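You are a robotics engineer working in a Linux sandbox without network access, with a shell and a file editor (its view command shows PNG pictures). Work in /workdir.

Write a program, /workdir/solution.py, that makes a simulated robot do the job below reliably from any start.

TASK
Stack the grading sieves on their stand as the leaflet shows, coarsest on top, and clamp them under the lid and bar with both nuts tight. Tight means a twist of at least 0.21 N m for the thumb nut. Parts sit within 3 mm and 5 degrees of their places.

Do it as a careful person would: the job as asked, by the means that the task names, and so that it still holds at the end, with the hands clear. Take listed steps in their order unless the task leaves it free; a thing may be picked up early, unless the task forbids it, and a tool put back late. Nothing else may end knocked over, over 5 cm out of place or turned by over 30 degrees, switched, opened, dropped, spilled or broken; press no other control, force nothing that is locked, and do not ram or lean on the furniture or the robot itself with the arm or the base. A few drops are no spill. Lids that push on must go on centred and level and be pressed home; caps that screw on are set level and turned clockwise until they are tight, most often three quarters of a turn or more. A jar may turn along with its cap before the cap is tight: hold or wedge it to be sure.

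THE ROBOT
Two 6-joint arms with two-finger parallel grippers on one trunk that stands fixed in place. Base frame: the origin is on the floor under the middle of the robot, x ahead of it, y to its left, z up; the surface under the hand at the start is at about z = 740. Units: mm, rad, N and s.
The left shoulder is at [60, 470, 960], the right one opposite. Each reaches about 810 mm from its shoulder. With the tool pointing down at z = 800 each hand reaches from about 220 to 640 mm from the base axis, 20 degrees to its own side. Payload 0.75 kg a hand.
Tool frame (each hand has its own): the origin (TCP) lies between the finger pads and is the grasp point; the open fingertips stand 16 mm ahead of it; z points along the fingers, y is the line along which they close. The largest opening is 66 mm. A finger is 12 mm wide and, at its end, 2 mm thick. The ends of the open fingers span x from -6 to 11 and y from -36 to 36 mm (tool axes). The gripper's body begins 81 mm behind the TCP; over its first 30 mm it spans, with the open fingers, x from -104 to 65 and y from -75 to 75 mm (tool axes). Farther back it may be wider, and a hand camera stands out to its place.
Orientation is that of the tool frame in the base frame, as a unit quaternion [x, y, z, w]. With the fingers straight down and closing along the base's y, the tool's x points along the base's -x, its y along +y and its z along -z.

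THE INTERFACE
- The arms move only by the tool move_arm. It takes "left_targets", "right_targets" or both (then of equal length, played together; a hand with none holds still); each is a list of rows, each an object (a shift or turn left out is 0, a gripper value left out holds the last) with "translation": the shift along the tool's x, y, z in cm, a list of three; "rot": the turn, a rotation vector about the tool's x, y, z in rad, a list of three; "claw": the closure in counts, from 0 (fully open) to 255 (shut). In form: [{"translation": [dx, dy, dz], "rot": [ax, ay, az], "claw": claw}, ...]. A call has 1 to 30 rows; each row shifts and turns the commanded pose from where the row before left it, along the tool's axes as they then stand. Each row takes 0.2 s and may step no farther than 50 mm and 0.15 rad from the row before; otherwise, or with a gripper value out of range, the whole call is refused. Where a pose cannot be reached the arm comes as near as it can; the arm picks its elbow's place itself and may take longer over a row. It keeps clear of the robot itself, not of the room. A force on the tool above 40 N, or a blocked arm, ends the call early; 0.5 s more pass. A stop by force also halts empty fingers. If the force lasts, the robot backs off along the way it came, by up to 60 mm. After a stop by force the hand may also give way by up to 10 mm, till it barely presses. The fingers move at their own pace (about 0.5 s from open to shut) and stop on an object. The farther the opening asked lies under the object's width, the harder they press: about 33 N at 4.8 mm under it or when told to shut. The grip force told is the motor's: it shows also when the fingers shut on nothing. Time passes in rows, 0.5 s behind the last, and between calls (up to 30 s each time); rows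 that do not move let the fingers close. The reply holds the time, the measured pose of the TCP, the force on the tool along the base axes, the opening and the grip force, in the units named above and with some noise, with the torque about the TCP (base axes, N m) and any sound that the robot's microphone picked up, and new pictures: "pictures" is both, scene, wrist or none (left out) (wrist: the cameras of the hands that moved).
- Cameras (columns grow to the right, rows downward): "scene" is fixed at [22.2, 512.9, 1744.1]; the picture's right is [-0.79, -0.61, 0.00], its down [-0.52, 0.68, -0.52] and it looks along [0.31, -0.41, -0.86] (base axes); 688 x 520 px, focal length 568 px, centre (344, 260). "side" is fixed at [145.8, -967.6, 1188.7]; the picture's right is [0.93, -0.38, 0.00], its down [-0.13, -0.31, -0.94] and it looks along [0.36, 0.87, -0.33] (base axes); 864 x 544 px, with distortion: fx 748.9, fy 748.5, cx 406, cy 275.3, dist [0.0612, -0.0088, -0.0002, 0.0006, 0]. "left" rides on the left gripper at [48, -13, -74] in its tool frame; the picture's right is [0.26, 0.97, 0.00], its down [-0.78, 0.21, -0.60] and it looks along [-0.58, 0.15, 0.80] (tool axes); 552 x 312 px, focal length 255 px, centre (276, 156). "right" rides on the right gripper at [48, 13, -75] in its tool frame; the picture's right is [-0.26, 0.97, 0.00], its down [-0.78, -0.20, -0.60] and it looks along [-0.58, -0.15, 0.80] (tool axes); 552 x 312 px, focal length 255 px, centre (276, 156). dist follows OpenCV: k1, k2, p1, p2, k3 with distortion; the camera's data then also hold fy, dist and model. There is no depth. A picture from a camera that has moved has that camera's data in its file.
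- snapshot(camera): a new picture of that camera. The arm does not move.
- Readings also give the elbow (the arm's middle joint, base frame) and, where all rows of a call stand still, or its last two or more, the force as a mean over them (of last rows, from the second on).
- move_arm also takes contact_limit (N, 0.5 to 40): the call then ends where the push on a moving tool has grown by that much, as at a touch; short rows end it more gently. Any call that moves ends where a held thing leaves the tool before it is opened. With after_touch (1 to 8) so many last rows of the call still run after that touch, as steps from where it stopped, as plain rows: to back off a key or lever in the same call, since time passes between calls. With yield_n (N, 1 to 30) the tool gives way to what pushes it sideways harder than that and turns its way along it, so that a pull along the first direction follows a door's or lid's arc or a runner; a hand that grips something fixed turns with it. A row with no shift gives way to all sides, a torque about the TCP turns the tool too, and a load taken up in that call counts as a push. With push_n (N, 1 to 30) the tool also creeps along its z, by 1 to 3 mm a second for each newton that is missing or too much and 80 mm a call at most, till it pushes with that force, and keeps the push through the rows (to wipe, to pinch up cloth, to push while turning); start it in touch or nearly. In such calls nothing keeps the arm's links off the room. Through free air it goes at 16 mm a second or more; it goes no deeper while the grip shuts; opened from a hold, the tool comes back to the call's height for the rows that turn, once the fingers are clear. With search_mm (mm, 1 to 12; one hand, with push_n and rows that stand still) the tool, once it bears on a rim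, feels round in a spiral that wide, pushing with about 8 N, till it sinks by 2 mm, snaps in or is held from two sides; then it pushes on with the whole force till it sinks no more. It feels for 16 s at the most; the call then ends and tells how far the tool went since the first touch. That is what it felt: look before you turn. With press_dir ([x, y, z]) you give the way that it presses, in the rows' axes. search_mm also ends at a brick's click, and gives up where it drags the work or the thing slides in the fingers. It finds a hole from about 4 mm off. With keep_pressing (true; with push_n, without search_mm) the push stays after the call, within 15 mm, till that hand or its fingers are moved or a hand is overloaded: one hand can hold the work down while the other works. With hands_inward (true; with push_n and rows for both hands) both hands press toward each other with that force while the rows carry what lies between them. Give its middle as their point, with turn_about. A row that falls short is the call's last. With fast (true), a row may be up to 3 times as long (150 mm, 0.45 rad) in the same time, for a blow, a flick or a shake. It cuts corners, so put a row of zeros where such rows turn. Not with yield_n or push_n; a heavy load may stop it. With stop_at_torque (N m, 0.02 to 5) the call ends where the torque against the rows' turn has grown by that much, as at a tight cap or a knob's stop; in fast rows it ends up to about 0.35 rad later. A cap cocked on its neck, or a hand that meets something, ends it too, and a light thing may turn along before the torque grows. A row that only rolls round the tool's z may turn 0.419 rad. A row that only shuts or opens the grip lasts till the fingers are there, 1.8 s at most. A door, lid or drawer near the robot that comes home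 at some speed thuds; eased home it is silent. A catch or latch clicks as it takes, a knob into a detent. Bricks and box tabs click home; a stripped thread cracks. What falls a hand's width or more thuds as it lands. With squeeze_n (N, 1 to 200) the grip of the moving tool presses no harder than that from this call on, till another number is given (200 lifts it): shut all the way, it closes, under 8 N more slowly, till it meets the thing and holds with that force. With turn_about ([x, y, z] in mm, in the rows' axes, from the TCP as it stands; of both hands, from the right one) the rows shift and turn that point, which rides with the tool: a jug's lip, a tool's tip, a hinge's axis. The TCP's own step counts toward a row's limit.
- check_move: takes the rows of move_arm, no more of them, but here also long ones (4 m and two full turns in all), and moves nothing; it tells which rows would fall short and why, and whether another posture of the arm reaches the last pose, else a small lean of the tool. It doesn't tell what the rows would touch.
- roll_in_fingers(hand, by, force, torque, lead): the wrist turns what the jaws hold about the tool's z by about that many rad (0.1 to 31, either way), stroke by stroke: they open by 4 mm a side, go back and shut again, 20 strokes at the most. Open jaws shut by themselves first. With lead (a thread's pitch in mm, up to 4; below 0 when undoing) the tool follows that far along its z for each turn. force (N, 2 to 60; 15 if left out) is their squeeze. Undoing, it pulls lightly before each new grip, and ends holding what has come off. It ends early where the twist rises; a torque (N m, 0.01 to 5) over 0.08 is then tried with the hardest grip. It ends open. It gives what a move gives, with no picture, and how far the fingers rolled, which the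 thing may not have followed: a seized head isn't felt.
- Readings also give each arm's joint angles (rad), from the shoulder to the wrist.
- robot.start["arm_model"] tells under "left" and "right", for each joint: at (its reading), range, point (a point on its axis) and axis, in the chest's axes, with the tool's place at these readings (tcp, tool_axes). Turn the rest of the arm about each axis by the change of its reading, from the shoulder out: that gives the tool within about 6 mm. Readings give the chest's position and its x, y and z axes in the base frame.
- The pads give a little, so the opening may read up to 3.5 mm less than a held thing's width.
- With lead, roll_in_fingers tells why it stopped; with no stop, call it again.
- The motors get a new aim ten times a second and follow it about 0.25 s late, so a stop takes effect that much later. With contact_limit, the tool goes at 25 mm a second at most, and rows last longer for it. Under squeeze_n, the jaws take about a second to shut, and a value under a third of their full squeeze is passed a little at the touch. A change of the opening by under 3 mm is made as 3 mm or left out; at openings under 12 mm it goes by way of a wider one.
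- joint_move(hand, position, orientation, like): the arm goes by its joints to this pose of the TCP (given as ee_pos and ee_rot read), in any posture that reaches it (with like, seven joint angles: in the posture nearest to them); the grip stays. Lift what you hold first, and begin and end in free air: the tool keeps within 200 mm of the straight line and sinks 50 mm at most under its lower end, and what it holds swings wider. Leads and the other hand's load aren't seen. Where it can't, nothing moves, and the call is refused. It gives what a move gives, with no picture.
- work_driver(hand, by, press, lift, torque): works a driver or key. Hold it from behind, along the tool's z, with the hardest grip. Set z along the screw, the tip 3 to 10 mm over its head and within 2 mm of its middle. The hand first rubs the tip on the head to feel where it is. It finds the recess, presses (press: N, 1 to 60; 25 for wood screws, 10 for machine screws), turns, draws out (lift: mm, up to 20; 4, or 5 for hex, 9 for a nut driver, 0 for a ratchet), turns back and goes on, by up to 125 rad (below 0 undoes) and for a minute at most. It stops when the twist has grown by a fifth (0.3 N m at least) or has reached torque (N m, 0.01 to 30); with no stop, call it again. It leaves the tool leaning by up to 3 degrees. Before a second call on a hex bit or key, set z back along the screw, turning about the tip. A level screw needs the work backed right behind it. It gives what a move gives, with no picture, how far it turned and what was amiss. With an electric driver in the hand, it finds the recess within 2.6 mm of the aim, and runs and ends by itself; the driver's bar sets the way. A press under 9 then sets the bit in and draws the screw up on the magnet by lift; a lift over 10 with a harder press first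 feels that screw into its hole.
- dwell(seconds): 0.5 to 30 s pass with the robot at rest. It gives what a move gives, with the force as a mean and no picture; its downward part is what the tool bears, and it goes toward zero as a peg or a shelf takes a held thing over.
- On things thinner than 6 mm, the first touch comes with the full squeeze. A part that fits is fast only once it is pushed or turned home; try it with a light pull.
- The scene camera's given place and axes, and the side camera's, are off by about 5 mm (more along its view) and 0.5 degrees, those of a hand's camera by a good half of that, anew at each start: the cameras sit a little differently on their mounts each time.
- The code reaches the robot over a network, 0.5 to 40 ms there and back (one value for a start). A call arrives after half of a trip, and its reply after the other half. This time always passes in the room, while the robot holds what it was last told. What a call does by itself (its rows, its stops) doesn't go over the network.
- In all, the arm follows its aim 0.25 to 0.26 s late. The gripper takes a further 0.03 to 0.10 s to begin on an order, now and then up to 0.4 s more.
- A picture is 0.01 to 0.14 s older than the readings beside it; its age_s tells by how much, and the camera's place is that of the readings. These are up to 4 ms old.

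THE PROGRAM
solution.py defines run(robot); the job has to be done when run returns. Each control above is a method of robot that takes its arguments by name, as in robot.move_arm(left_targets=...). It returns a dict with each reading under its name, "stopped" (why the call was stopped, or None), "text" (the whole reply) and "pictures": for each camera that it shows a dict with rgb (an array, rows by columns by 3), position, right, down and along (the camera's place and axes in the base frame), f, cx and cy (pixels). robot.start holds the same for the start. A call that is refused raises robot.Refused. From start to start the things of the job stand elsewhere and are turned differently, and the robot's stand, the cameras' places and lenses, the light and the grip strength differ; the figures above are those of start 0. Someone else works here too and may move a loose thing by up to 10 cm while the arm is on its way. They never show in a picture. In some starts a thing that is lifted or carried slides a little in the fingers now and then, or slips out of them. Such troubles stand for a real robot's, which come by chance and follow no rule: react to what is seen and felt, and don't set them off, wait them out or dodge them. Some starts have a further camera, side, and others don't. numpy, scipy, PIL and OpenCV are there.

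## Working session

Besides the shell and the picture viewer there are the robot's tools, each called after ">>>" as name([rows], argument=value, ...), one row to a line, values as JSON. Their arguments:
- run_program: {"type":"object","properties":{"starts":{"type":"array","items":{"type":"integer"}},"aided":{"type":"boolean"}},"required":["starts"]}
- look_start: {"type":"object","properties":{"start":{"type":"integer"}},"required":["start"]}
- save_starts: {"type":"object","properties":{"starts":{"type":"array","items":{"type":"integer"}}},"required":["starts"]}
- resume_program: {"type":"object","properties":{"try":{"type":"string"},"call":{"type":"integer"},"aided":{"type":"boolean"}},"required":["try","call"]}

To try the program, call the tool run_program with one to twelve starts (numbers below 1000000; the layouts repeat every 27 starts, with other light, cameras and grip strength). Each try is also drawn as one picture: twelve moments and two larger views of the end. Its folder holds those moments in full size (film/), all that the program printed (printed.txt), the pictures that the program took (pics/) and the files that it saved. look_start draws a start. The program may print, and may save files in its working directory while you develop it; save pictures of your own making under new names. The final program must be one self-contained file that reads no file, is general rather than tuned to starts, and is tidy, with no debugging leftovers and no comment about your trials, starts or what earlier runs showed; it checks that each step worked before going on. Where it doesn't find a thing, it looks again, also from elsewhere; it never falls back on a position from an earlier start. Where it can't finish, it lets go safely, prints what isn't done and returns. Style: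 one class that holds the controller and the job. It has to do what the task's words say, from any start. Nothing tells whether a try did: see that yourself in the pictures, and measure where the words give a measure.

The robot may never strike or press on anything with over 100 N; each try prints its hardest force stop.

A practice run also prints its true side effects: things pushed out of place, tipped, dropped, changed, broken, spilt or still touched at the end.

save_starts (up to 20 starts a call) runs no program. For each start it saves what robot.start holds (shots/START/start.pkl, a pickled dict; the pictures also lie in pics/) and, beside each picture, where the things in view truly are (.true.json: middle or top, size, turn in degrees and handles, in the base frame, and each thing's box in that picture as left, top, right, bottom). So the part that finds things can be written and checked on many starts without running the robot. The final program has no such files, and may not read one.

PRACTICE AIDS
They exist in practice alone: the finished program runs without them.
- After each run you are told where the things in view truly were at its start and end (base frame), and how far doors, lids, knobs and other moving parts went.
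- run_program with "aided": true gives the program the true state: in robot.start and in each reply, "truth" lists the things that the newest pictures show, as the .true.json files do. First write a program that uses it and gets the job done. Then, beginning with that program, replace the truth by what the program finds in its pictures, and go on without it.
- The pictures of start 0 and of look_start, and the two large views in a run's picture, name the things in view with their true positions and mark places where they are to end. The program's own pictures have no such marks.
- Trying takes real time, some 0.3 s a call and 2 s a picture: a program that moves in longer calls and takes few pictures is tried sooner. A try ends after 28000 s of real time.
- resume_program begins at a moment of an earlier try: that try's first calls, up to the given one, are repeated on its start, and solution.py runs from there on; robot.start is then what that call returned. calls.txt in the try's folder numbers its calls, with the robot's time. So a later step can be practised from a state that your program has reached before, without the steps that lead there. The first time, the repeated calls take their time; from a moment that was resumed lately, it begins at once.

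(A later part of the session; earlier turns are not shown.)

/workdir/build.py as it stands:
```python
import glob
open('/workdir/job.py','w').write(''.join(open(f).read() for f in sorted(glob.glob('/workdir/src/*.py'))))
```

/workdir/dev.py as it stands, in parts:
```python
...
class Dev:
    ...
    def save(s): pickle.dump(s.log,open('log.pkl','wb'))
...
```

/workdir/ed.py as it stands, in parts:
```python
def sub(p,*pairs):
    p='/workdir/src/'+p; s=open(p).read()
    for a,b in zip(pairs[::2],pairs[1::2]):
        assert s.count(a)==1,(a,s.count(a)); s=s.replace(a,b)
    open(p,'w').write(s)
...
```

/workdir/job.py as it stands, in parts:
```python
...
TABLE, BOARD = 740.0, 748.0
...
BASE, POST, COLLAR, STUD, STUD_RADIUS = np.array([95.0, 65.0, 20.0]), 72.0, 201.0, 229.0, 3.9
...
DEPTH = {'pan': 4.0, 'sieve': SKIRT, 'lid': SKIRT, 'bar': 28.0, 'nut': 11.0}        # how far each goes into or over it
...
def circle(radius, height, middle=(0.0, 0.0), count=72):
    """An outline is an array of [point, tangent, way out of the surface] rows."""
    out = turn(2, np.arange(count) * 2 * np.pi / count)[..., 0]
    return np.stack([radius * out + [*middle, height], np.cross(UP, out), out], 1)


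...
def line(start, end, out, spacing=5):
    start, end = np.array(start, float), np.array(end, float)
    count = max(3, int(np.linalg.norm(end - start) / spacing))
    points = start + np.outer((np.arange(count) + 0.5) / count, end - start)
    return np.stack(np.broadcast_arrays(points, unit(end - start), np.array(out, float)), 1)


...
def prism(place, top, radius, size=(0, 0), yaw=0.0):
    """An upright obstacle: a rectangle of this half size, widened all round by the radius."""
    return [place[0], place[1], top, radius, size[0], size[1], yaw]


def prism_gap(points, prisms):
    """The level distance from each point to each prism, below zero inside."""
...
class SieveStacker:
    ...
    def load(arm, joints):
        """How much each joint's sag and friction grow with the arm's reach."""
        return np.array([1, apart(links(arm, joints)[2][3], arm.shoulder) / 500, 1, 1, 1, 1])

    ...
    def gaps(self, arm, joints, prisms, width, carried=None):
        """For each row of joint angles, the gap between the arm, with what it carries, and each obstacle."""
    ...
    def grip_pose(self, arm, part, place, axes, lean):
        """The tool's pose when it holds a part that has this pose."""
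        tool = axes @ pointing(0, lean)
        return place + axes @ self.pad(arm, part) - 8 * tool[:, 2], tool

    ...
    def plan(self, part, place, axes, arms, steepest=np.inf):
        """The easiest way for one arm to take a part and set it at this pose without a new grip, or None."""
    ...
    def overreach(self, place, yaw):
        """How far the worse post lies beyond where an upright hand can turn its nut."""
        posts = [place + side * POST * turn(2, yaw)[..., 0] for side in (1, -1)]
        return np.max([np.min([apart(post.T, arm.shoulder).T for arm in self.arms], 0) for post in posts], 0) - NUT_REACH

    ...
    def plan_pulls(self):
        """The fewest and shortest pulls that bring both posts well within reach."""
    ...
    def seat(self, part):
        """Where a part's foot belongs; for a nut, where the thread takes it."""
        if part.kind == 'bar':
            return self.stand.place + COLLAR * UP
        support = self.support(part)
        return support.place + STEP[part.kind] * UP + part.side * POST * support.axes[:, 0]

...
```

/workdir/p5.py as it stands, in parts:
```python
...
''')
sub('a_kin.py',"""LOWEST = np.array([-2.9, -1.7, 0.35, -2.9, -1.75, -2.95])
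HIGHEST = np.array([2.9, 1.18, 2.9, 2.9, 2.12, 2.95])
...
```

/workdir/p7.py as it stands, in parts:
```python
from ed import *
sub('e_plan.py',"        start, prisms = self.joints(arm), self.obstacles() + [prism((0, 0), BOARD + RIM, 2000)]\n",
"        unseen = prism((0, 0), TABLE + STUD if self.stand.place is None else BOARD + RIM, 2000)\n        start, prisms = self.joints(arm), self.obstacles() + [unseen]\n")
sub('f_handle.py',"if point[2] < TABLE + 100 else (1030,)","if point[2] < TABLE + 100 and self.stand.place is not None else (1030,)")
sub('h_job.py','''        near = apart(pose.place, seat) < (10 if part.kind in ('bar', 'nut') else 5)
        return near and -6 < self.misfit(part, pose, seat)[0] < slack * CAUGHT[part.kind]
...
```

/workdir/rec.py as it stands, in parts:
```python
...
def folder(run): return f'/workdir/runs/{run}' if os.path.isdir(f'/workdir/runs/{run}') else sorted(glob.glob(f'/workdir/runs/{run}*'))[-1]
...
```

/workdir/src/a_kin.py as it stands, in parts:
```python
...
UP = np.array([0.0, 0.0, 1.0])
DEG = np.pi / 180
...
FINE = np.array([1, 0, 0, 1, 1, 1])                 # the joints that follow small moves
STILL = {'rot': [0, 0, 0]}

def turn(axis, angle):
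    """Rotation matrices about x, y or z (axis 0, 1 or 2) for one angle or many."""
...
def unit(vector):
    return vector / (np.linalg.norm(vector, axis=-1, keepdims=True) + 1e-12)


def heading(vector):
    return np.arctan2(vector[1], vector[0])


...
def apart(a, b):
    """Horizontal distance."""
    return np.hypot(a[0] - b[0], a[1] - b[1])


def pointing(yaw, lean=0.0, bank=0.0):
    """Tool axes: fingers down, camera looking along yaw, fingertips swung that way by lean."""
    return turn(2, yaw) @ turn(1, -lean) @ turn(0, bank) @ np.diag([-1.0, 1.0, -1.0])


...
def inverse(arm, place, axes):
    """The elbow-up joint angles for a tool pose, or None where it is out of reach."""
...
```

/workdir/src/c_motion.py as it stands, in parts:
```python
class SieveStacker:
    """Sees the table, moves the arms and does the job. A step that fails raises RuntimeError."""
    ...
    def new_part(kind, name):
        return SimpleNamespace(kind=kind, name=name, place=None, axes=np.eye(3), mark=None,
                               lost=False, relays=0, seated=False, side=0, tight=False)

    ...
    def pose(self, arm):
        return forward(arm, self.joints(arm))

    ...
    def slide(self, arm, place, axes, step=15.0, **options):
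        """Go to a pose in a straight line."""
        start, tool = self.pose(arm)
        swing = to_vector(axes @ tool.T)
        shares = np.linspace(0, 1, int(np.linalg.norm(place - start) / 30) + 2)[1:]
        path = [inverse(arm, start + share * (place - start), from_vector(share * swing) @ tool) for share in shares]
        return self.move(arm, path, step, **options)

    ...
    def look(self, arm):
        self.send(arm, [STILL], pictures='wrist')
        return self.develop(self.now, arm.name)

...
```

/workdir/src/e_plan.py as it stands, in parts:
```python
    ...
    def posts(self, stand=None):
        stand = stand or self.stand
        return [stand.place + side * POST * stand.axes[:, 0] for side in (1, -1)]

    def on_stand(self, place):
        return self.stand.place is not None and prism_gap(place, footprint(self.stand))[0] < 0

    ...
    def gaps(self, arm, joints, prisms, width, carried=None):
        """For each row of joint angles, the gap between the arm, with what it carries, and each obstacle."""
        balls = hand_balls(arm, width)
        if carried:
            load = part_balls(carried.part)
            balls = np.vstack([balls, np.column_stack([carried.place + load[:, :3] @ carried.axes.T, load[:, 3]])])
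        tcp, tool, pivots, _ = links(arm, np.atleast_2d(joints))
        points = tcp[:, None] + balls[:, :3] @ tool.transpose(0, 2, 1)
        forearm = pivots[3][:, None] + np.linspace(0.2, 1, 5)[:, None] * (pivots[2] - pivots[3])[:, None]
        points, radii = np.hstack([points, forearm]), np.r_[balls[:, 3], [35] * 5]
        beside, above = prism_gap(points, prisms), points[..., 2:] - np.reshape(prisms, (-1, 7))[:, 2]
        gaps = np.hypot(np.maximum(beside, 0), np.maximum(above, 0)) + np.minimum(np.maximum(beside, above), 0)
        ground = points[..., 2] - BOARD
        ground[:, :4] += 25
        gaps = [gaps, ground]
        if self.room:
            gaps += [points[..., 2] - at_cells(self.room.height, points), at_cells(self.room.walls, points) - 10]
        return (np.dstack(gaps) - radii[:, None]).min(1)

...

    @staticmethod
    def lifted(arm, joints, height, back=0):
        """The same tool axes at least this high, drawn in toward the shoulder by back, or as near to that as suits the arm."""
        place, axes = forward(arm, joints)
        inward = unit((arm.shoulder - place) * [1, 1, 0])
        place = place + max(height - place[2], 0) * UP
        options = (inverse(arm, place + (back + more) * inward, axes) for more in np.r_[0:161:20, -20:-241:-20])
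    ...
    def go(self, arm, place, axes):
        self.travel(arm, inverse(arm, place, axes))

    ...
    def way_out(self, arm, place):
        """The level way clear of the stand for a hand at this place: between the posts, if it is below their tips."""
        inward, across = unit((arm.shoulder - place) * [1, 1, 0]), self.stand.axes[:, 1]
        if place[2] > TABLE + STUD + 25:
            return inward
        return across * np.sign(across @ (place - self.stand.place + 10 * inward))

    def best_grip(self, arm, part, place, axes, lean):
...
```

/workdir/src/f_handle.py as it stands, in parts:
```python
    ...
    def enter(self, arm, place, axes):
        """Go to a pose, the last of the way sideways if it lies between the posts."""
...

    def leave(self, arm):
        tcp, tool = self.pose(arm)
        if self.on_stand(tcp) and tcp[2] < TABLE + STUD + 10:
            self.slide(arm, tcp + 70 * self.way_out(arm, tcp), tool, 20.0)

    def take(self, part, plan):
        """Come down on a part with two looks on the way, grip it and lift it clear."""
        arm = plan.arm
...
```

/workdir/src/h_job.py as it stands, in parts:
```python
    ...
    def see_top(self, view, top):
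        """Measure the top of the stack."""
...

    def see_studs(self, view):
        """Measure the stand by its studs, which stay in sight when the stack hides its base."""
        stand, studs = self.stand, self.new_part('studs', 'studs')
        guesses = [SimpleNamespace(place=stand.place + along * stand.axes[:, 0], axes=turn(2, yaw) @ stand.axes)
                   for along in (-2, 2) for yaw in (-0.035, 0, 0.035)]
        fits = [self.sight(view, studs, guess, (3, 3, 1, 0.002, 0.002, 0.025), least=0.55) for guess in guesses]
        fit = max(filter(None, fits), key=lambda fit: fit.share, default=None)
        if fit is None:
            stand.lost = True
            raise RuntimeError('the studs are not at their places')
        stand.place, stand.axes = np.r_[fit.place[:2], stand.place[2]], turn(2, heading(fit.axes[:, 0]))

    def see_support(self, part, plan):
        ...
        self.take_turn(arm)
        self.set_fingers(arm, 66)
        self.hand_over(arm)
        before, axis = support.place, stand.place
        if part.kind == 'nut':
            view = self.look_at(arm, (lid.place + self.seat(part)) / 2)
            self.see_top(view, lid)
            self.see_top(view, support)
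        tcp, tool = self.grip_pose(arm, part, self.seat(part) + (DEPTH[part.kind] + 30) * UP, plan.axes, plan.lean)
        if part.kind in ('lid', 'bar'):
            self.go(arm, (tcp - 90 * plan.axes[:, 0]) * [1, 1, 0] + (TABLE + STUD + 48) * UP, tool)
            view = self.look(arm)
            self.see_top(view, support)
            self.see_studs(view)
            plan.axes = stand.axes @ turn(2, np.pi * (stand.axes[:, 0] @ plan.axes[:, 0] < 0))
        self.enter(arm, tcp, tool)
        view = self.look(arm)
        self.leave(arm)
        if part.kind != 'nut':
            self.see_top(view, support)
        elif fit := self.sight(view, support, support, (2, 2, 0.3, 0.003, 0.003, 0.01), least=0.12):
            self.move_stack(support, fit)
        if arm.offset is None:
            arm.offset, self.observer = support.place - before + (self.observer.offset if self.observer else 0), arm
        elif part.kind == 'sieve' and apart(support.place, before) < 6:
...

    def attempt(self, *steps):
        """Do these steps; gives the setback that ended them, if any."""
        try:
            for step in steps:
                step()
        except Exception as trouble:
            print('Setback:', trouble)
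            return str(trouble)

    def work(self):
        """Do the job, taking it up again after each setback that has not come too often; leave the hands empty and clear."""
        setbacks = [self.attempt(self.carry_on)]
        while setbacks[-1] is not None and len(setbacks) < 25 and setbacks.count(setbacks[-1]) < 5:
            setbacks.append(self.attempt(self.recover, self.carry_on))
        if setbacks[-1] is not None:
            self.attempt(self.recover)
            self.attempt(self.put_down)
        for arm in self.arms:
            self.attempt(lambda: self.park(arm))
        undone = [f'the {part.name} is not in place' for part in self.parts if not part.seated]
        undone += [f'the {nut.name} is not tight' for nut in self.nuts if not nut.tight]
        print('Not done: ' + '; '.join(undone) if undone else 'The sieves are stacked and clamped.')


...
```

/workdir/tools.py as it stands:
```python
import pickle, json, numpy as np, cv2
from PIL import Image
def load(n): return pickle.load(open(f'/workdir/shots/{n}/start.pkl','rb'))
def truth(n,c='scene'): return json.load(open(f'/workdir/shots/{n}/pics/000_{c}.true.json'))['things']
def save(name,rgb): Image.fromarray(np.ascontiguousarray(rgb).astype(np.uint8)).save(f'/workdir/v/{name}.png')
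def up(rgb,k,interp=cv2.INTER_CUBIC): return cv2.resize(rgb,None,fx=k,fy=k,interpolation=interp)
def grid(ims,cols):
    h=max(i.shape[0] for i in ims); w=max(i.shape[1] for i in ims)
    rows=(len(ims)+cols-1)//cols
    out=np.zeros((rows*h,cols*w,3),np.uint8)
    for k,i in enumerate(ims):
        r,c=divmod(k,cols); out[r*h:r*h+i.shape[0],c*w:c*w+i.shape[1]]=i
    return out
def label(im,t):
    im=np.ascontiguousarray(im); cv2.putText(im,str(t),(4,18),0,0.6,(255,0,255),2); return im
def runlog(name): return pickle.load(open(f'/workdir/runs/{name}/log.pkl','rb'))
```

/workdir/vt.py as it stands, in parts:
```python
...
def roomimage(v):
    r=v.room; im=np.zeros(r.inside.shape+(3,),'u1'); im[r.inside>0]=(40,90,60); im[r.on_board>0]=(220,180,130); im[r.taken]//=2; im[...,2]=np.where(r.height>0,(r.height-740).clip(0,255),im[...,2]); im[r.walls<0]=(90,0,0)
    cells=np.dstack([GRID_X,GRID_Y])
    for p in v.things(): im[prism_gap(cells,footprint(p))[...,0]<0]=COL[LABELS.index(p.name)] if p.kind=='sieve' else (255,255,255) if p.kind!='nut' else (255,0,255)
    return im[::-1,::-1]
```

>>> run_program(starts=[30], aided=true)

```text
start 30: the program ran to its end; ended at 18 s after 332 calls; force stops 0; side effects: none; picture: runs/025_start30/film.png
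truly, at the start (base frame, mm): sieve stand middle [446.0, -24.0, 854.0], turned -167.0 degrees; catch pan middle [381.0, -214.0, 762.0], turned -90.0 degrees; grading sieve middle [334.0, 460.0, 762.0], turned 54.0 degrees; grading sieve middle [397.0, -451.0, 760.0], turned -61.0 degrees; grading sieve middle [515.0, 440.0, 762.0], turned -116.0 degrees; grading sieve middle [516.0, -214.0, 762.0], turned -90.0 degrees; grading sieve middle [354.0, 253.0, 762.0], turned -91.0 degrees; grading sieve middle [489.0, 251.0, 762.0], turned -91.0 degrees; sieve lid middle [591.0, -374.0, 759.0], turned -28.0 degrees; clamp bar middle [281.0, -282.0, 760.0], turned -90.0 degrees; thumb nut middle [346.0, 106.0, 748.0], turned 10.0 degrees; thumb nut middle [524.0, 99.0, 748.0], turned -74.0 degrees; parts board middle [416.0, -282.0, 747.0], turned -90.0 degrees; parts board middle [391.0, 321.0, 744.0], turned -91.0 degrees; leaflet middle [696.0, 18.0, 873.0], turned -90.0 degrees
truly, at the end (base frame, mm): sieve stand middle [446.0, -24.0, 854.0], turned -167.0 degrees; catch pan middle [381.0, -214.0, 762.0], turned -90.0 degrees; grading sieve middle [334.0, 460.0, 762.0], turned 54.0 degrees; grading sieve middle [397.0, -451.0, 760.0], turned -61.0 degrees; grading sieve middle [515.0, 440.0, 762.0], turned -116.0 degrees; grading sieve middle [516.0, -214.0, 762.0], turned -90.0 degrees; grading sieve middle [354.0, 253.0, 762.0], turned -91.0 degrees; grading sieve middle [489.0, 251.0, 762.0], turned -91.0 degrees; sieve lid middle [591.0, -374.0, 759.0], turned -28.0 degrees; clamp bar middle [281.0, -282.0, 760.0], turned -90.0 degrees; thumb nut middle [346.0, 106.0, 748.0], turned 10.0 degrees; thumb nut middle [524.0, 99.0, 748.0], turned -74.0 degrees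; parts board middle [416.0, -282.0, 747.0], turned -90.0 degrees; parts board middle [391.0, 321.0, 744.0], turned -91.0 degrees; leaflet middle [696.0, 18.0, 873.0], turned -90.0 degrees
[  86.1 -204.   960. ] every row is in reach
[188.1  42.7 765. ] right hand would fall short: row 3 (row 3: the arm would meet the robot's body; short by 54.0 mm and 0.0 rad; no clear posture reaches the last pose from here)
[148.3 -77.8 960. ] every row is in reach
[ 188.1 -161.   800. ] right hand would fall short: row 3 (row 3: the arm would meet the robot's body; short by 21.0 mm and 0.0 rad; no clear posture reaches the last pose from here; it does with the tool turned by [0.314, 0.419, 0.0] rad about the base axes)
[226.4  46.3 765. ] right hand would fall short: row 3 (row 3: the arm would meet the robot's body; short by 44.0 mm and 0.0 rad; no clear posture reaches the last pose from here; it does with the tool turned by [0.017, 0.262, 0.0] rad about the base axes)
[150.2 -38.8 960. ] every row is in reach
real 51 s cpu 1 s
```

```bash
cd /workdir && python - <<'E'
import pickle,numpy as np,re,job
from types import SimpleNamespace as N
import matplotlib
E
python - <<'E'
import pickle,numpy as np,re,os,sys
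os.chdir('/workdir'); sys.path.insert(0,'.')
import job,cv2
O=pickle.load(open('v/body.pkl','rb'))
im=np.full((760,1500,3),255,np.uint8)
for k,z in enumerate([765,800,860,960]):
    cv2.putText(im,str(z),(k*375+10,20),0,0.6,(0,0,0))
    for x in (100,150,200,250): cv2.line(im,(k*375+int(x*1.3),0),(k*375+int(x*1.3),760),(220,220,220))
    cv2.line(im,(k*375,260),(k*375+370,260),(220,220,220))
    for p,yaw,lean,q,t in O:
        if p[2]!=z: continue
        ok='every row' in t; body="row 3: the arm would meet the robot's body" in t
        if not(ok or body): continue
        c=(k*375+int(p[0]*1.3),260-int(p[1]*1.6)); col=(0,160,0) if ok else (0,0,255)
        cv2.circle(im,c,3,col,-1); cv2.line(im,c,(c[0]+int(14*np.cos(yaw)),c[1]-int(14*np.sin(yaw))),col)
cv2.imwrite('v/a.png',im)
import collections
print(collections.Counter(re.sub(r'[-\d.]+','',o[4])[:95] for o in O).most_common(6))
E
```

```text
[('every row is in reach', 163), ("right hand would fall short: row  (row : the arm would meet the robot's body; short by  mm and ", 106), ("right hand would fall short: row ,  (row : the arm would meet the robot's body; short by  mm an", 61)]Traceback (most recent call last):
  File "<stdin>", line 3, in <module>
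ModuleNotFoundError: No module named 'matplotlib'
```

View /workdir/v/a.png

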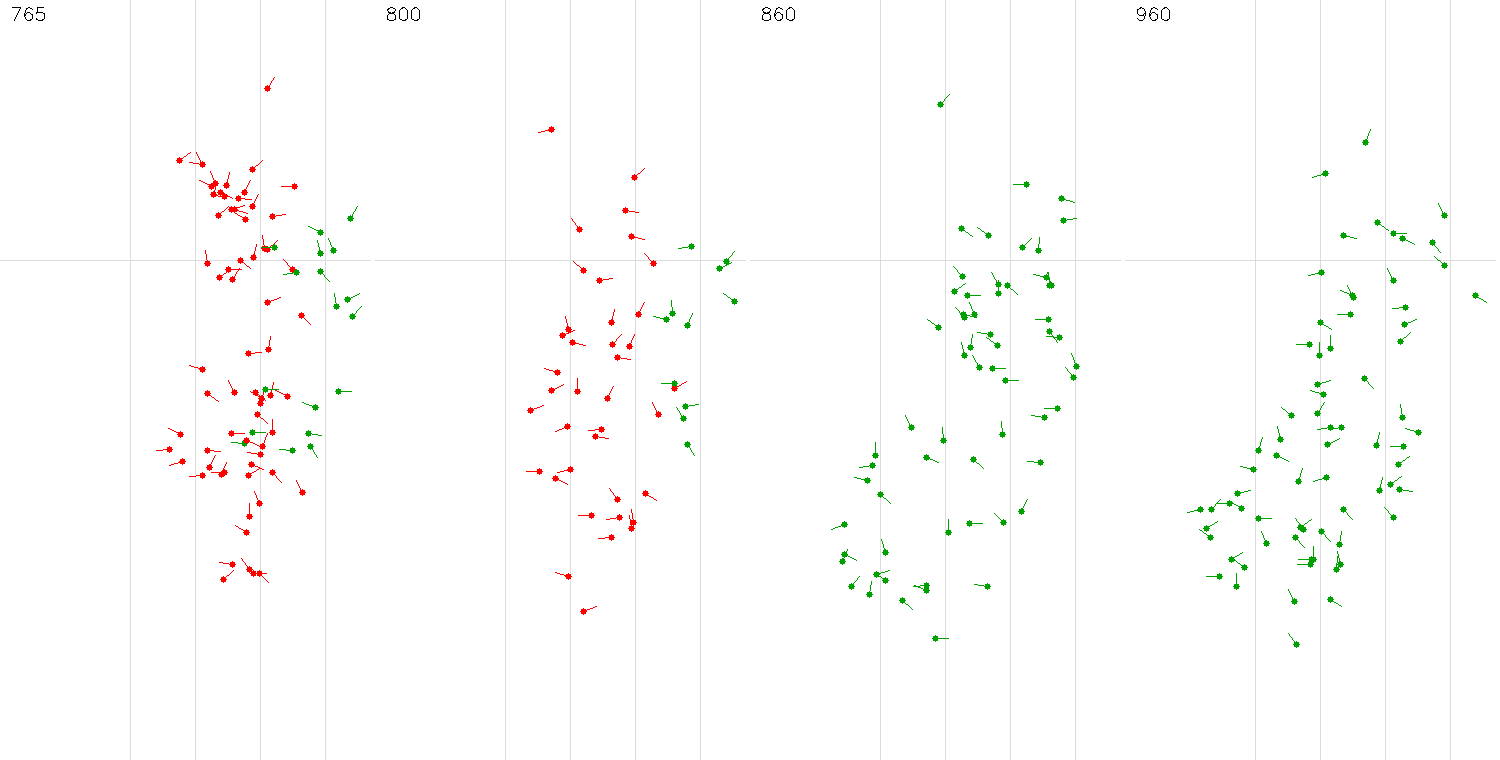

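```bash
cd /workdir && python - <<'E'
import pickle,numpy as np,job
from types import SimpleNamespace as N
O=pickle.load(open('v/body.pkl','rb')); arm=N(sign=1,shoulder=np.array([60.,-470,960]))
O=[o for o in O if 'every row' in o[4] or "row 3: the arm would meet" in o[4]]
ok=np.array(['every row' in o[4] for o in O]); Q=np.array([o[3] for o in O])
J=job.SieveStacker.__new__(job.SieveStacker); J.room=None
res=[]
for front in range(150,230,5):
    for top in range(750,830,10):
        g=J.gaps(arm,Q,[job.prism((0,0),top,0,(front,600))],66)[:,0]
        res.append((((g>3)&~ok).sum()*4+((g<=3)&ok).sum(),((g>3)&~ok).sum(),((g<=3)&ok).sum(),front,top))
print(sorted(res)[:10])
E
python - <<'E'
import sys,os; os.chdir('/workdir'); sys.path.insert(0,'.')
import pickle,numpy as np,job,rec
np.set_printoptions(precision=1,suppress=True)
J=job.SieveStacker.__new__(job.SieveStacker); J.__dict__.update(pickle.load(open('runs/023_start30/state_442.pkl','rb')))
lid=J.layers[-2]; plan=J.plan(lid,J.seat(lid),J.stand.axes,J.arms,0.75); print(plan.arm.name,plan.axes[:,0],J.stand.place,J.stand.axes[:,0])
tcp,tool=J.grip_pose(plan.arm,lid,J.seat(lid)+37*job.UP,plan.axes,plan.lean); p=(tcp-90*plan.axes[:,0])*[1,1,0]+1017*job.UP; print(p,job.apart(p,plan.arm.shoulder),job.inverse(plan.arm,tcp,tool))
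E
```

```text
[(np.int64(5), np.int64(0), np.int64(5), 180, 820), (np.int64(7), np.int64(1), np.int64(3), 180, 810), (np.int64(8), np.int64(0), np.int64(8), 185, 820), (np.int64(9), np.int64(2), np.int64(1), 175, 810), (np.int64(10), np.int64(0), np.int64(10), 190, 820), (np.int64(10), np.int64(1), np.int64(6), 190, 790), (np.int64(10), np.int64(2), np.int64(2), 175, 820), (np.int64(10), np.int64(2), np.int64(2), 180, 800), (np.int64(11), np.int64(1), np.int64(7), 185, 810), (np.int64(11), np.int64(1), np.int64(7), 190, 800)]
right [ 0.7 -0.7  0. ] [339.9 -13.9 739.8] [ 0.7 -0.7  0. ]
[ 279.6   52.8 1017. ] 567.0746700940052 [1.  0.7 0.8 0.  1.7 1.8]
```

```bash
cd /workdir && python - <<'E'
from ed import *
sub('a_kin.py',"STILL = {","CART = (180.0, 600.0, 820.0)                        # how far the robot's own stand reaches ahead, aside and up\nSTILL = {")
sub('e_plan.py',
"""        beside, above = prism_gap(points, prisms), points[..., 2:] - np.reshape(prisms, (-1, 7))[:, 2]
""","""        prisms = np.array(prisms + [prism((0, 0), CART[2], 0, CART)])
        beside, above = prism_gap(points, prisms), points[..., 2:] - prisms[:, 2]
""",
"""        return across * np.sign(across @ (place - self.stand.place + 10 * inward))
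""","""        return across * np.sign(across @ (place - self.stand.place) + 20 * np.sign(across @ inward))
""")
sub('f_handle.py',
"""    def leave(self, arm):
        tcp, tool = self.pose(arm)
        if self.on_stand(tcp) and tcp[2] < TABLE + STUD + 10:
            self.slide(arm, tcp + 70 * self.way_out(arm, tcp), tool, 20.0)
""",'''    def leave(self, arm):
        """Go out sideways from between the posts."""
        tcp, tool = self.pose(arm)
        if self.on_stand(tcp) and tcp[2] < TABLE + STUD + 10:
            way = 70 * self.way_out(arm, tcp)
            self.slide(arm, tcp + (way if inverse(arm, tcp + way, tool) is not None else -way), tool, 20.0)
''')
sub('h_job.py',
'''    def see_studs(self, view):
        """Measure the stand by its studs, which stay in sight when the stack hides its base."""
        stand, studs = self.stand, self.new_part('studs', 'studs')
''','''    def see_studs(self, arm, top):
        """Measure the top of the stack and both studs in one view, from behind the nearer post."""
        stand, studs = self.stand, self.new_part('studs', 'studs')
        place = stand.place + 90 * unit(min(self.posts(), key=lambda post: apart(post, arm.shoulder)) - stand.place)
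        place += max(apart(place, arm.shoulder) - 525, 0) * unit((arm.shoulder - place) * [1, 1, 0])
        self.go(arm, place + (STUD + 48) * UP, pointing(heading(stand.place - place), 10 * DEG))
        view = self.look(arm)
        self.see_top(view, top)
''',
"""        tcp, tool = self.grip_pose(arm, part, self.seat(part) + (DEPTH[part.kind] + 30) * UP, plan.axes, plan.lean)
        if part.kind in ('lid', 'bar'):
            self.go(arm, (tcp - 90 * plan.axes[:, 0]) * [1, 1, 0] + (TABLE + STUD + 48) * UP, tool)
            view = self.look(arm)
            self.see_top(view, support)
            self.see_studs(view)
            plan.axes = stand.axes @ turn(2, np.pi * (stand.axes[:, 0] @ plan.axes[:, 0] < 0))
        self.enter(arm, tcp, tool)
""",
"""        elif part.kind in ('lid', 'bar'):
            self.see_studs(arm, support)
            plan.axes = stand.axes @ turn(2, np.pi * (stand.axes[:, 0] @ plan.axes[:, 0] < 0))
        self.enter(arm, *self.grip_pose(arm, part, self.seat(part) + (DEPTH[part.kind] + 30) * UP, plan.axes, plan.lean))
""",
"""            setbacks.append(self.attempt(self.recover, self.carry_on))
""","""            setback = self.attempt(self.recover)
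            setbacks.append(setback if self.held else self.attempt(self.carry_on))
""",
'''    def attempt(self, *steps):
        """Do these steps; gives the setback that ended them, if any."""
        try:
            for step in steps:
                step()
''','''    @staticmethod
    def attempt(step):
        """Do a step; gives the setback that ended it, if any."""
        try:
            step()
''')
E
python build.py; grep -E ' shift |!!|take |set_down|STOPPED|SOUND' runs/023_start34/trace.txt | grep -v checkpoint | awk '{$2=""; print}' | cut -c1-110 | grep -v "^[0-9]*  shift" | head -70
```

```text
46  take first nut plan(left lean 0 strain 0.5)
61  set_down [474. 328. 748.]
68  take orange plan(left lean 0 strain 0.0)
79  set_down [426. 400. 748.]
86  take pan plan(left lean 0 strain 0.0)
98  set_down [522. 664. 740.]
106  take second nut plan(left lean 0 strain 0.6)
120  set_down [534. 316. 748.]
127  take bar plan(right lean 0 strain 0.0)
141  set_down [450. -56. 748.]
148  take bar plan(left lean 20 strain 2.6)
165  set_down [654. 652. 740.]
174  take lid plan(right lean 42 strain 6.4)
189  set_down [450. 100. 740.]
197  take lid plan(right lean 42 strain 7.0)
208  set_down [414. 100. 740.]
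216  take lid plan(right lean 30 strain 1.7)
230  set_down [414. 64. 740.]
239  take lid plan(right lean 30 strain 1.9)
251  set_down [414. 100. 740.]
259  take lid plan(right lean 30 strain 1.8)
270  set_down [414. 64. 740.]
279  take lid plan(right lean 30 strain 1.8)
291  set_down [414. 100. 740.]
299  take lid plan(right lean 30 strain 1.8)
310  set_down [414. 52. 740.]
317  take lid plan(right lean 30 strain 1.8)
329  set_down [450. 64. 740.]
339  !! draw_stand RuntimeError('the way for the stand does not come clear')
341  take lid plan(right lean 30 strain 1.8)
353  set_down [414. 52. 740.]
361  take lid plan(right lean 30 strain 1.8)
372  set_down [450. 64. 740.]
380  take lid plan(right lean 30 strain 1.8)
393  set_down [414. 52. 740.]
400  take lid plan(right lean 30 strain 1.8)
412  set_down [450. 64. 740.]
421  take lid plan(right lean 30 strain 1.8)
433  set_down [414. 52. 740.]
441  take lid plan(right lean 30 strain 1.8)
454  set_down [450. 64. 740.]
461  take lid plan(right lean 30 strain 1.8)
473  set_down [414. 52. 740.]
481  take lid plan(right lean 30 strain 1.8)
494  set_down [450. 64. 740.]
505  take lid plan(right lean 30 strain 1.8)
516  set_down [414. 76. 740.]
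524  take lid plan(right lean 20 strain 1.6)
536  set_down [414. 40. 740.]
544  take lid plan(right lean 30 strain 1.8)
558  set_down [450. 64. 740.]
566  take lid plan(right lean 30 strain 1.8)
579  set_down [414. 52. 740.]
587  take lid plan(right lean 30 strain 1.7)
598  set_down [450. 64. 740.]
606  take lid plan(right lean 30 strain 1.8)
618  set_down [414. 52. 740.]
626  !! draw_stand RuntimeError('the way for the stand does not come clear')
628  take lid plan(right lean 30 strain 1.7)
640  set_down [450. 64. 740.]
649  take lid plan(right lean 30 strain 1.9)
665  set_down [414. 52. 740.]
676  take lid plan(right lean 30 strain 1.8)
688  set_down [450. 64. 740.]
695  take lid plan(right lean 30 strain 1.8)
708  set_down [414. 52. 740.]
715  take lid plan(right lean 30 strain 1.8)
728  set_down [450. 64. 740.]
736  take lid plan(right lean 30 strain 1.8)
748  set_down [414. 52. 740.]
```

```bash
cd /workdir && cat t30.py fake.py
```

```text
"room maps from the first calls of runs; saves post-survey states to v/room_<layout>.pkl"
from vt import *
import pickle,glob
ims=[]
for s in sys.argv[1:]:
    L=rec.read(s); v=V(L[0][2]); W=[]
    for n,kw,r in L[1:]:
        if not isinstance(r,dict): continue
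        if 'left_width' in r: v.now=r
        for c in r['pictures']:
            if c!='side': W.append(v.develop(r,c))
        if n=='snapshot' and W[-1].arm is None and len(W)>19: break
    T=list({(t['name'],tuple(t['centre'])):t for n,k,r in L[:45] if isinstance(r,dict) for t in r.get('truth',[])}.values())
    v.understand([w for w in W if w.arm],[w for w in W if not w.arm][-1:]); lay=int(s.split('start')[1])%27
    print(lay,'front %d'%GRID_X[:,300][v.room.inside[:,300]>0].min(),*[p.name[:3]+('' if error(T,p) and abs(error(T,p)[0]).max()<9 else str(np.round(error(T,p)[0]).astype(int)) if error(T,p) else ' NONE') for p in [v.stand]+v.parts if not(error(T,p) and abs(error(T,p)[0]).max()<9)])
    pickle.dump({k:x for k,x in vars(v).items() if k not in('robot','now','sightings')},open('v/room_%d.pkl'%lay,'wb'))
    ims.append(label(roomimage(v)[::2,::2].copy(),str(lay)))
save('a',grid(ims,5))
"kinematic dry run of the planner on saved rooms: python fake.py [-v] layouts"
from vt import *
import pickle,sys
VERB='-v' in sys.argv
class Fake(SieveStacker):
    def __init__(s,lay,seed=0):
        s.__dict__.update(pickle.load(open('/workdir/v/room_%d.pkl'%lay,'rb'))); s.log=[]; s.rng=np.random.default_rng(seed); s.worst=99; s.t=0
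        for p in s.parts: p.relays=0
        for a in s.arms: a.q=s.posture(a,15,250,1040); a.w=66; a.parked=True
    def reading(s,a): return a.q-a.error[:6]
    def opening(s,a): return a.w
    def resume(s,a): pass
    def move(s,a,path,step=0,**k):
        for q in path:
            if q is None: raise RuntimeError('cannot reach '+' '.join(f.name for f in __import__('traceback').extract_stack()[-5:-1]))
            if step<=20 and abs(q-a.q).max()>.5: s.log.append('JUMP%.1f:%s'%(abs(q-a.q).max(),'/'.join(f.name for f in __import__('traceback').extract_stack()[-4:-1])))
            s.t+=np.linalg.norm(forward(a,q)[0]-forward(a,a.q)[0])/(5*step or 200); a.q=q
        s.t+=1.5; a.parked=False; return True
    def drive(s,*a,**k): return True
    def settle(s,a,place,axes,*r,**k): s.t+=3; return s.move(a,[inverse(a,place,axes)])
    def sway(s,*a): pass
    def feel(s,a,w): s.move(a,[inverse(a,*s.tool_for(s.seat(s.held.part),s.held_pose().axes))])
    def roll(s,a,angle,pace,**k): s.t+=4; return not (k and pace<0.25)
    def set_fingers(s,a,w,sq=0): s.t+=2; a.w=w or 26; return a.w
    def look(s,a): tcp,tool=s.pose(a); s.t+=1; return SimpleNamespace(tcp=tcp,tool=tool,arm=a)
    def sight(s,view,part,guess,*a,**k): return SimpleNamespace(place=guess.place+s.rng.normal(size=3)*[.4,.4,0],axes=guess.axes,share=.8,match=.8)
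    def hunt(s,views,part,*a): return s.sight(None,part,part)
    def centre_camera(s,a,nut): nut.place=nut.place-6*UP
    def pull(s,p):
        SieveStacker.pull(s,p); s.stand.place=s.stand.place+s.rng.normal(size=3)*[5,5,0]; s.stand.axes=s.stand.axes@turn(2,s.rng.normal()*.07); s.log.append('pull'+p.arm.name[0])
    def draw_stand(s):
        SieveStacker.draw_stand(s); s.log.append('STAND%s/%d(%d)'%(np.int32(s.stand.place[:2]),heading(s.stand.axes[:,0])/DEG,s.overreach(s.stand.place,heading(s.stand.axes[:,0]))+NUT_REACH))
    def take(s,part,plan):
        s.log.append('%s:%s%d/%.0f'%(part.name[:3],plan.arm.name[0],round(plan.lean/DEG),plan.strain)); SieveStacker.take(s,part,plan)
    def set_down(s,place,axes): s.log[-1]+='>%d,%d'%tuple(place[:2]); SieveStacker.set_down(s,place,axes)
if __name__=='__main__':
  import os
  for lay in [int(a) for a in sys.argv[1:] if a!='-v']:
    t=time.process_time(); f=Fake(lay,int(os.environ.get('SEED',0)))
    if VERB: f.carry_on()
    else:
        import io,contextlib; o=io.StringIO()
        with contextlib.redirect_stdout(o): f.work()
        msg=[l for l in o.getvalue().split('\n') if l and 'stacked' not in l]
    print(lay,*[l for l in dict.fromkeys(f.log) if not __import__('re').match(r'...:.[012]*/[012]$',l)],'| %ds cpu%d'%(f.t,time.process_time()-t),*dict.fromkeys(m[:90] for m in msg))
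```

```bash
cd /workdir && grep -n "def roomimage" -A22 vt.py; ls runs/023_start34/state_* | sed 's/.*state_//' | sort -n | head -12 | tr '\n' ' '; cat > t42.py <<'E'
"room map and planned pulls at a checkpoint"
from vt import *
import pickle
ims=[]
for s in sys.argv[1:]:
    run,n=s.split(':'); J=SieveStacker.__new__(SieveStacker); J.__dict__.update(pickle.load(open(rec.folder(run)+'/state_%s.pkl'%n,'rb')))
    im=roomimage(J)
    try:
        pulls=J.plan_pulls()
        for p in pulls: print(s,p.arm.name,p.places[0][:2],p.places[-1][:2],np.degrees(p.yaws[-1]),J.overreach(p.places[-1],p.yaws[-1]))
    except Exception as e: print(e)
    ims.append(im)
save('a',grid(ims,2))
E
python t42.py 023_start34:46 023_start34:197
```

```text
26:def roomimage(v):
27-    r=v.room; im=np.zeros(r.inside.shape+(3,),'u1'); im[r.inside>0]=(40,90,60); im[r.on_board>0]=(220,180,130); im[r.taken]//=2; im[...,2]=np.where(r.height>0,(r.height-740).clip(0,255),im[...,2]); im[r.walls<0]=(90,0,0)
28-    cells=np.dstack([GRID_X,GRID_Y])
29-    for p in v.things(): im[prism_gap(cells,footprint(p))[...,0]<0]=COL[LABELS.index(p.name)] if p.kind=='sieve' else (255,255,255) if p.kind!='nut' else (255,0,255)
30-    return im[::-1,::-1]
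46.pkl 68.pkl 86.pkl 106.pkl 127.pkl 148.pkl 174.pkl 197.pkl 216.pkl 239.pkl 259.pkl 279.pkl 023_start34:46 left [639.9 115. ] [485.7  91.1] 15.77854381421862 63.69810695217154
023_start34:46 left [485.7  91.1] [467.  126.6] 51.283590767390265 -8.879505354452476
023_start34:197 left [639.9 115. ] [485.7  91.1] 15.77854381421862 63.69810695217154
023_start34:197 left [485.7  91.1] [467.  126.6] 51.283590767390265 -8.879505354452476
```

View /workdir/v/a.png

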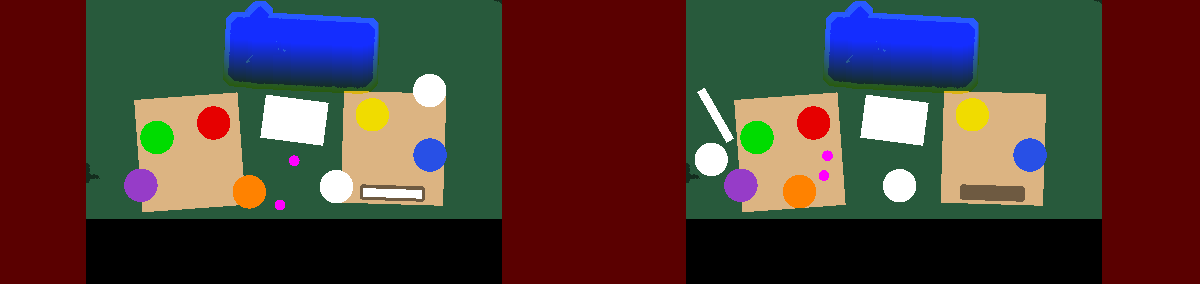

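```bash
cd /workdir; ls; wc -l src/*.py job.py; cat solution.py | head -30
```

```text
__pycache__
build.py
cal9.pkl
cal9b.pkl
dev.py
ed.py
exp_body.py
exp_stroke.py
exp_survey.py
fake.py
film.py
fit0.py
job.py
off.py
p1.py
p2.py
p3.py
p4.py
p5.py
p6.py
p7.py
pics
rec.py
rel.py
runs
shots
solution.py
src
src_022
start0
sv.py
t1.py
t10.py
t11.py
t12.py
t13.py
t14.py
t15.py
t16.py
t17.py
t18.py
t2.py
t21.py
t22.py
t23.py
t24.py
t25.py
t26.py
t27.py
t28.py
t29.py
t3.py
t30.py
t31.py
t32.py
t33.py
t34.py
t35.py
t36.py
t37.py
t38.py
t39.py
t4.py
t40.py
t41.py
t42.py
t5.py
t6.py
t7.py
t8.py
t9.py
tools.py
tr.sh
v
vt.py
   128 src/a_kin.py
   254 src/b_shapes.py
   203 src/c_motion.py
   340 src/d_vision.py
   169 src/e_plan.py
   206 src/f_handle.py
   159 src/g_stand.py
   370 src/h_job.py
  1829 job.py
  3658 total
import sys; sys.path.insert(0,'/workdir')
import rec, exp_body
def run(robot): rec.run(robot, exp_body.do)
```

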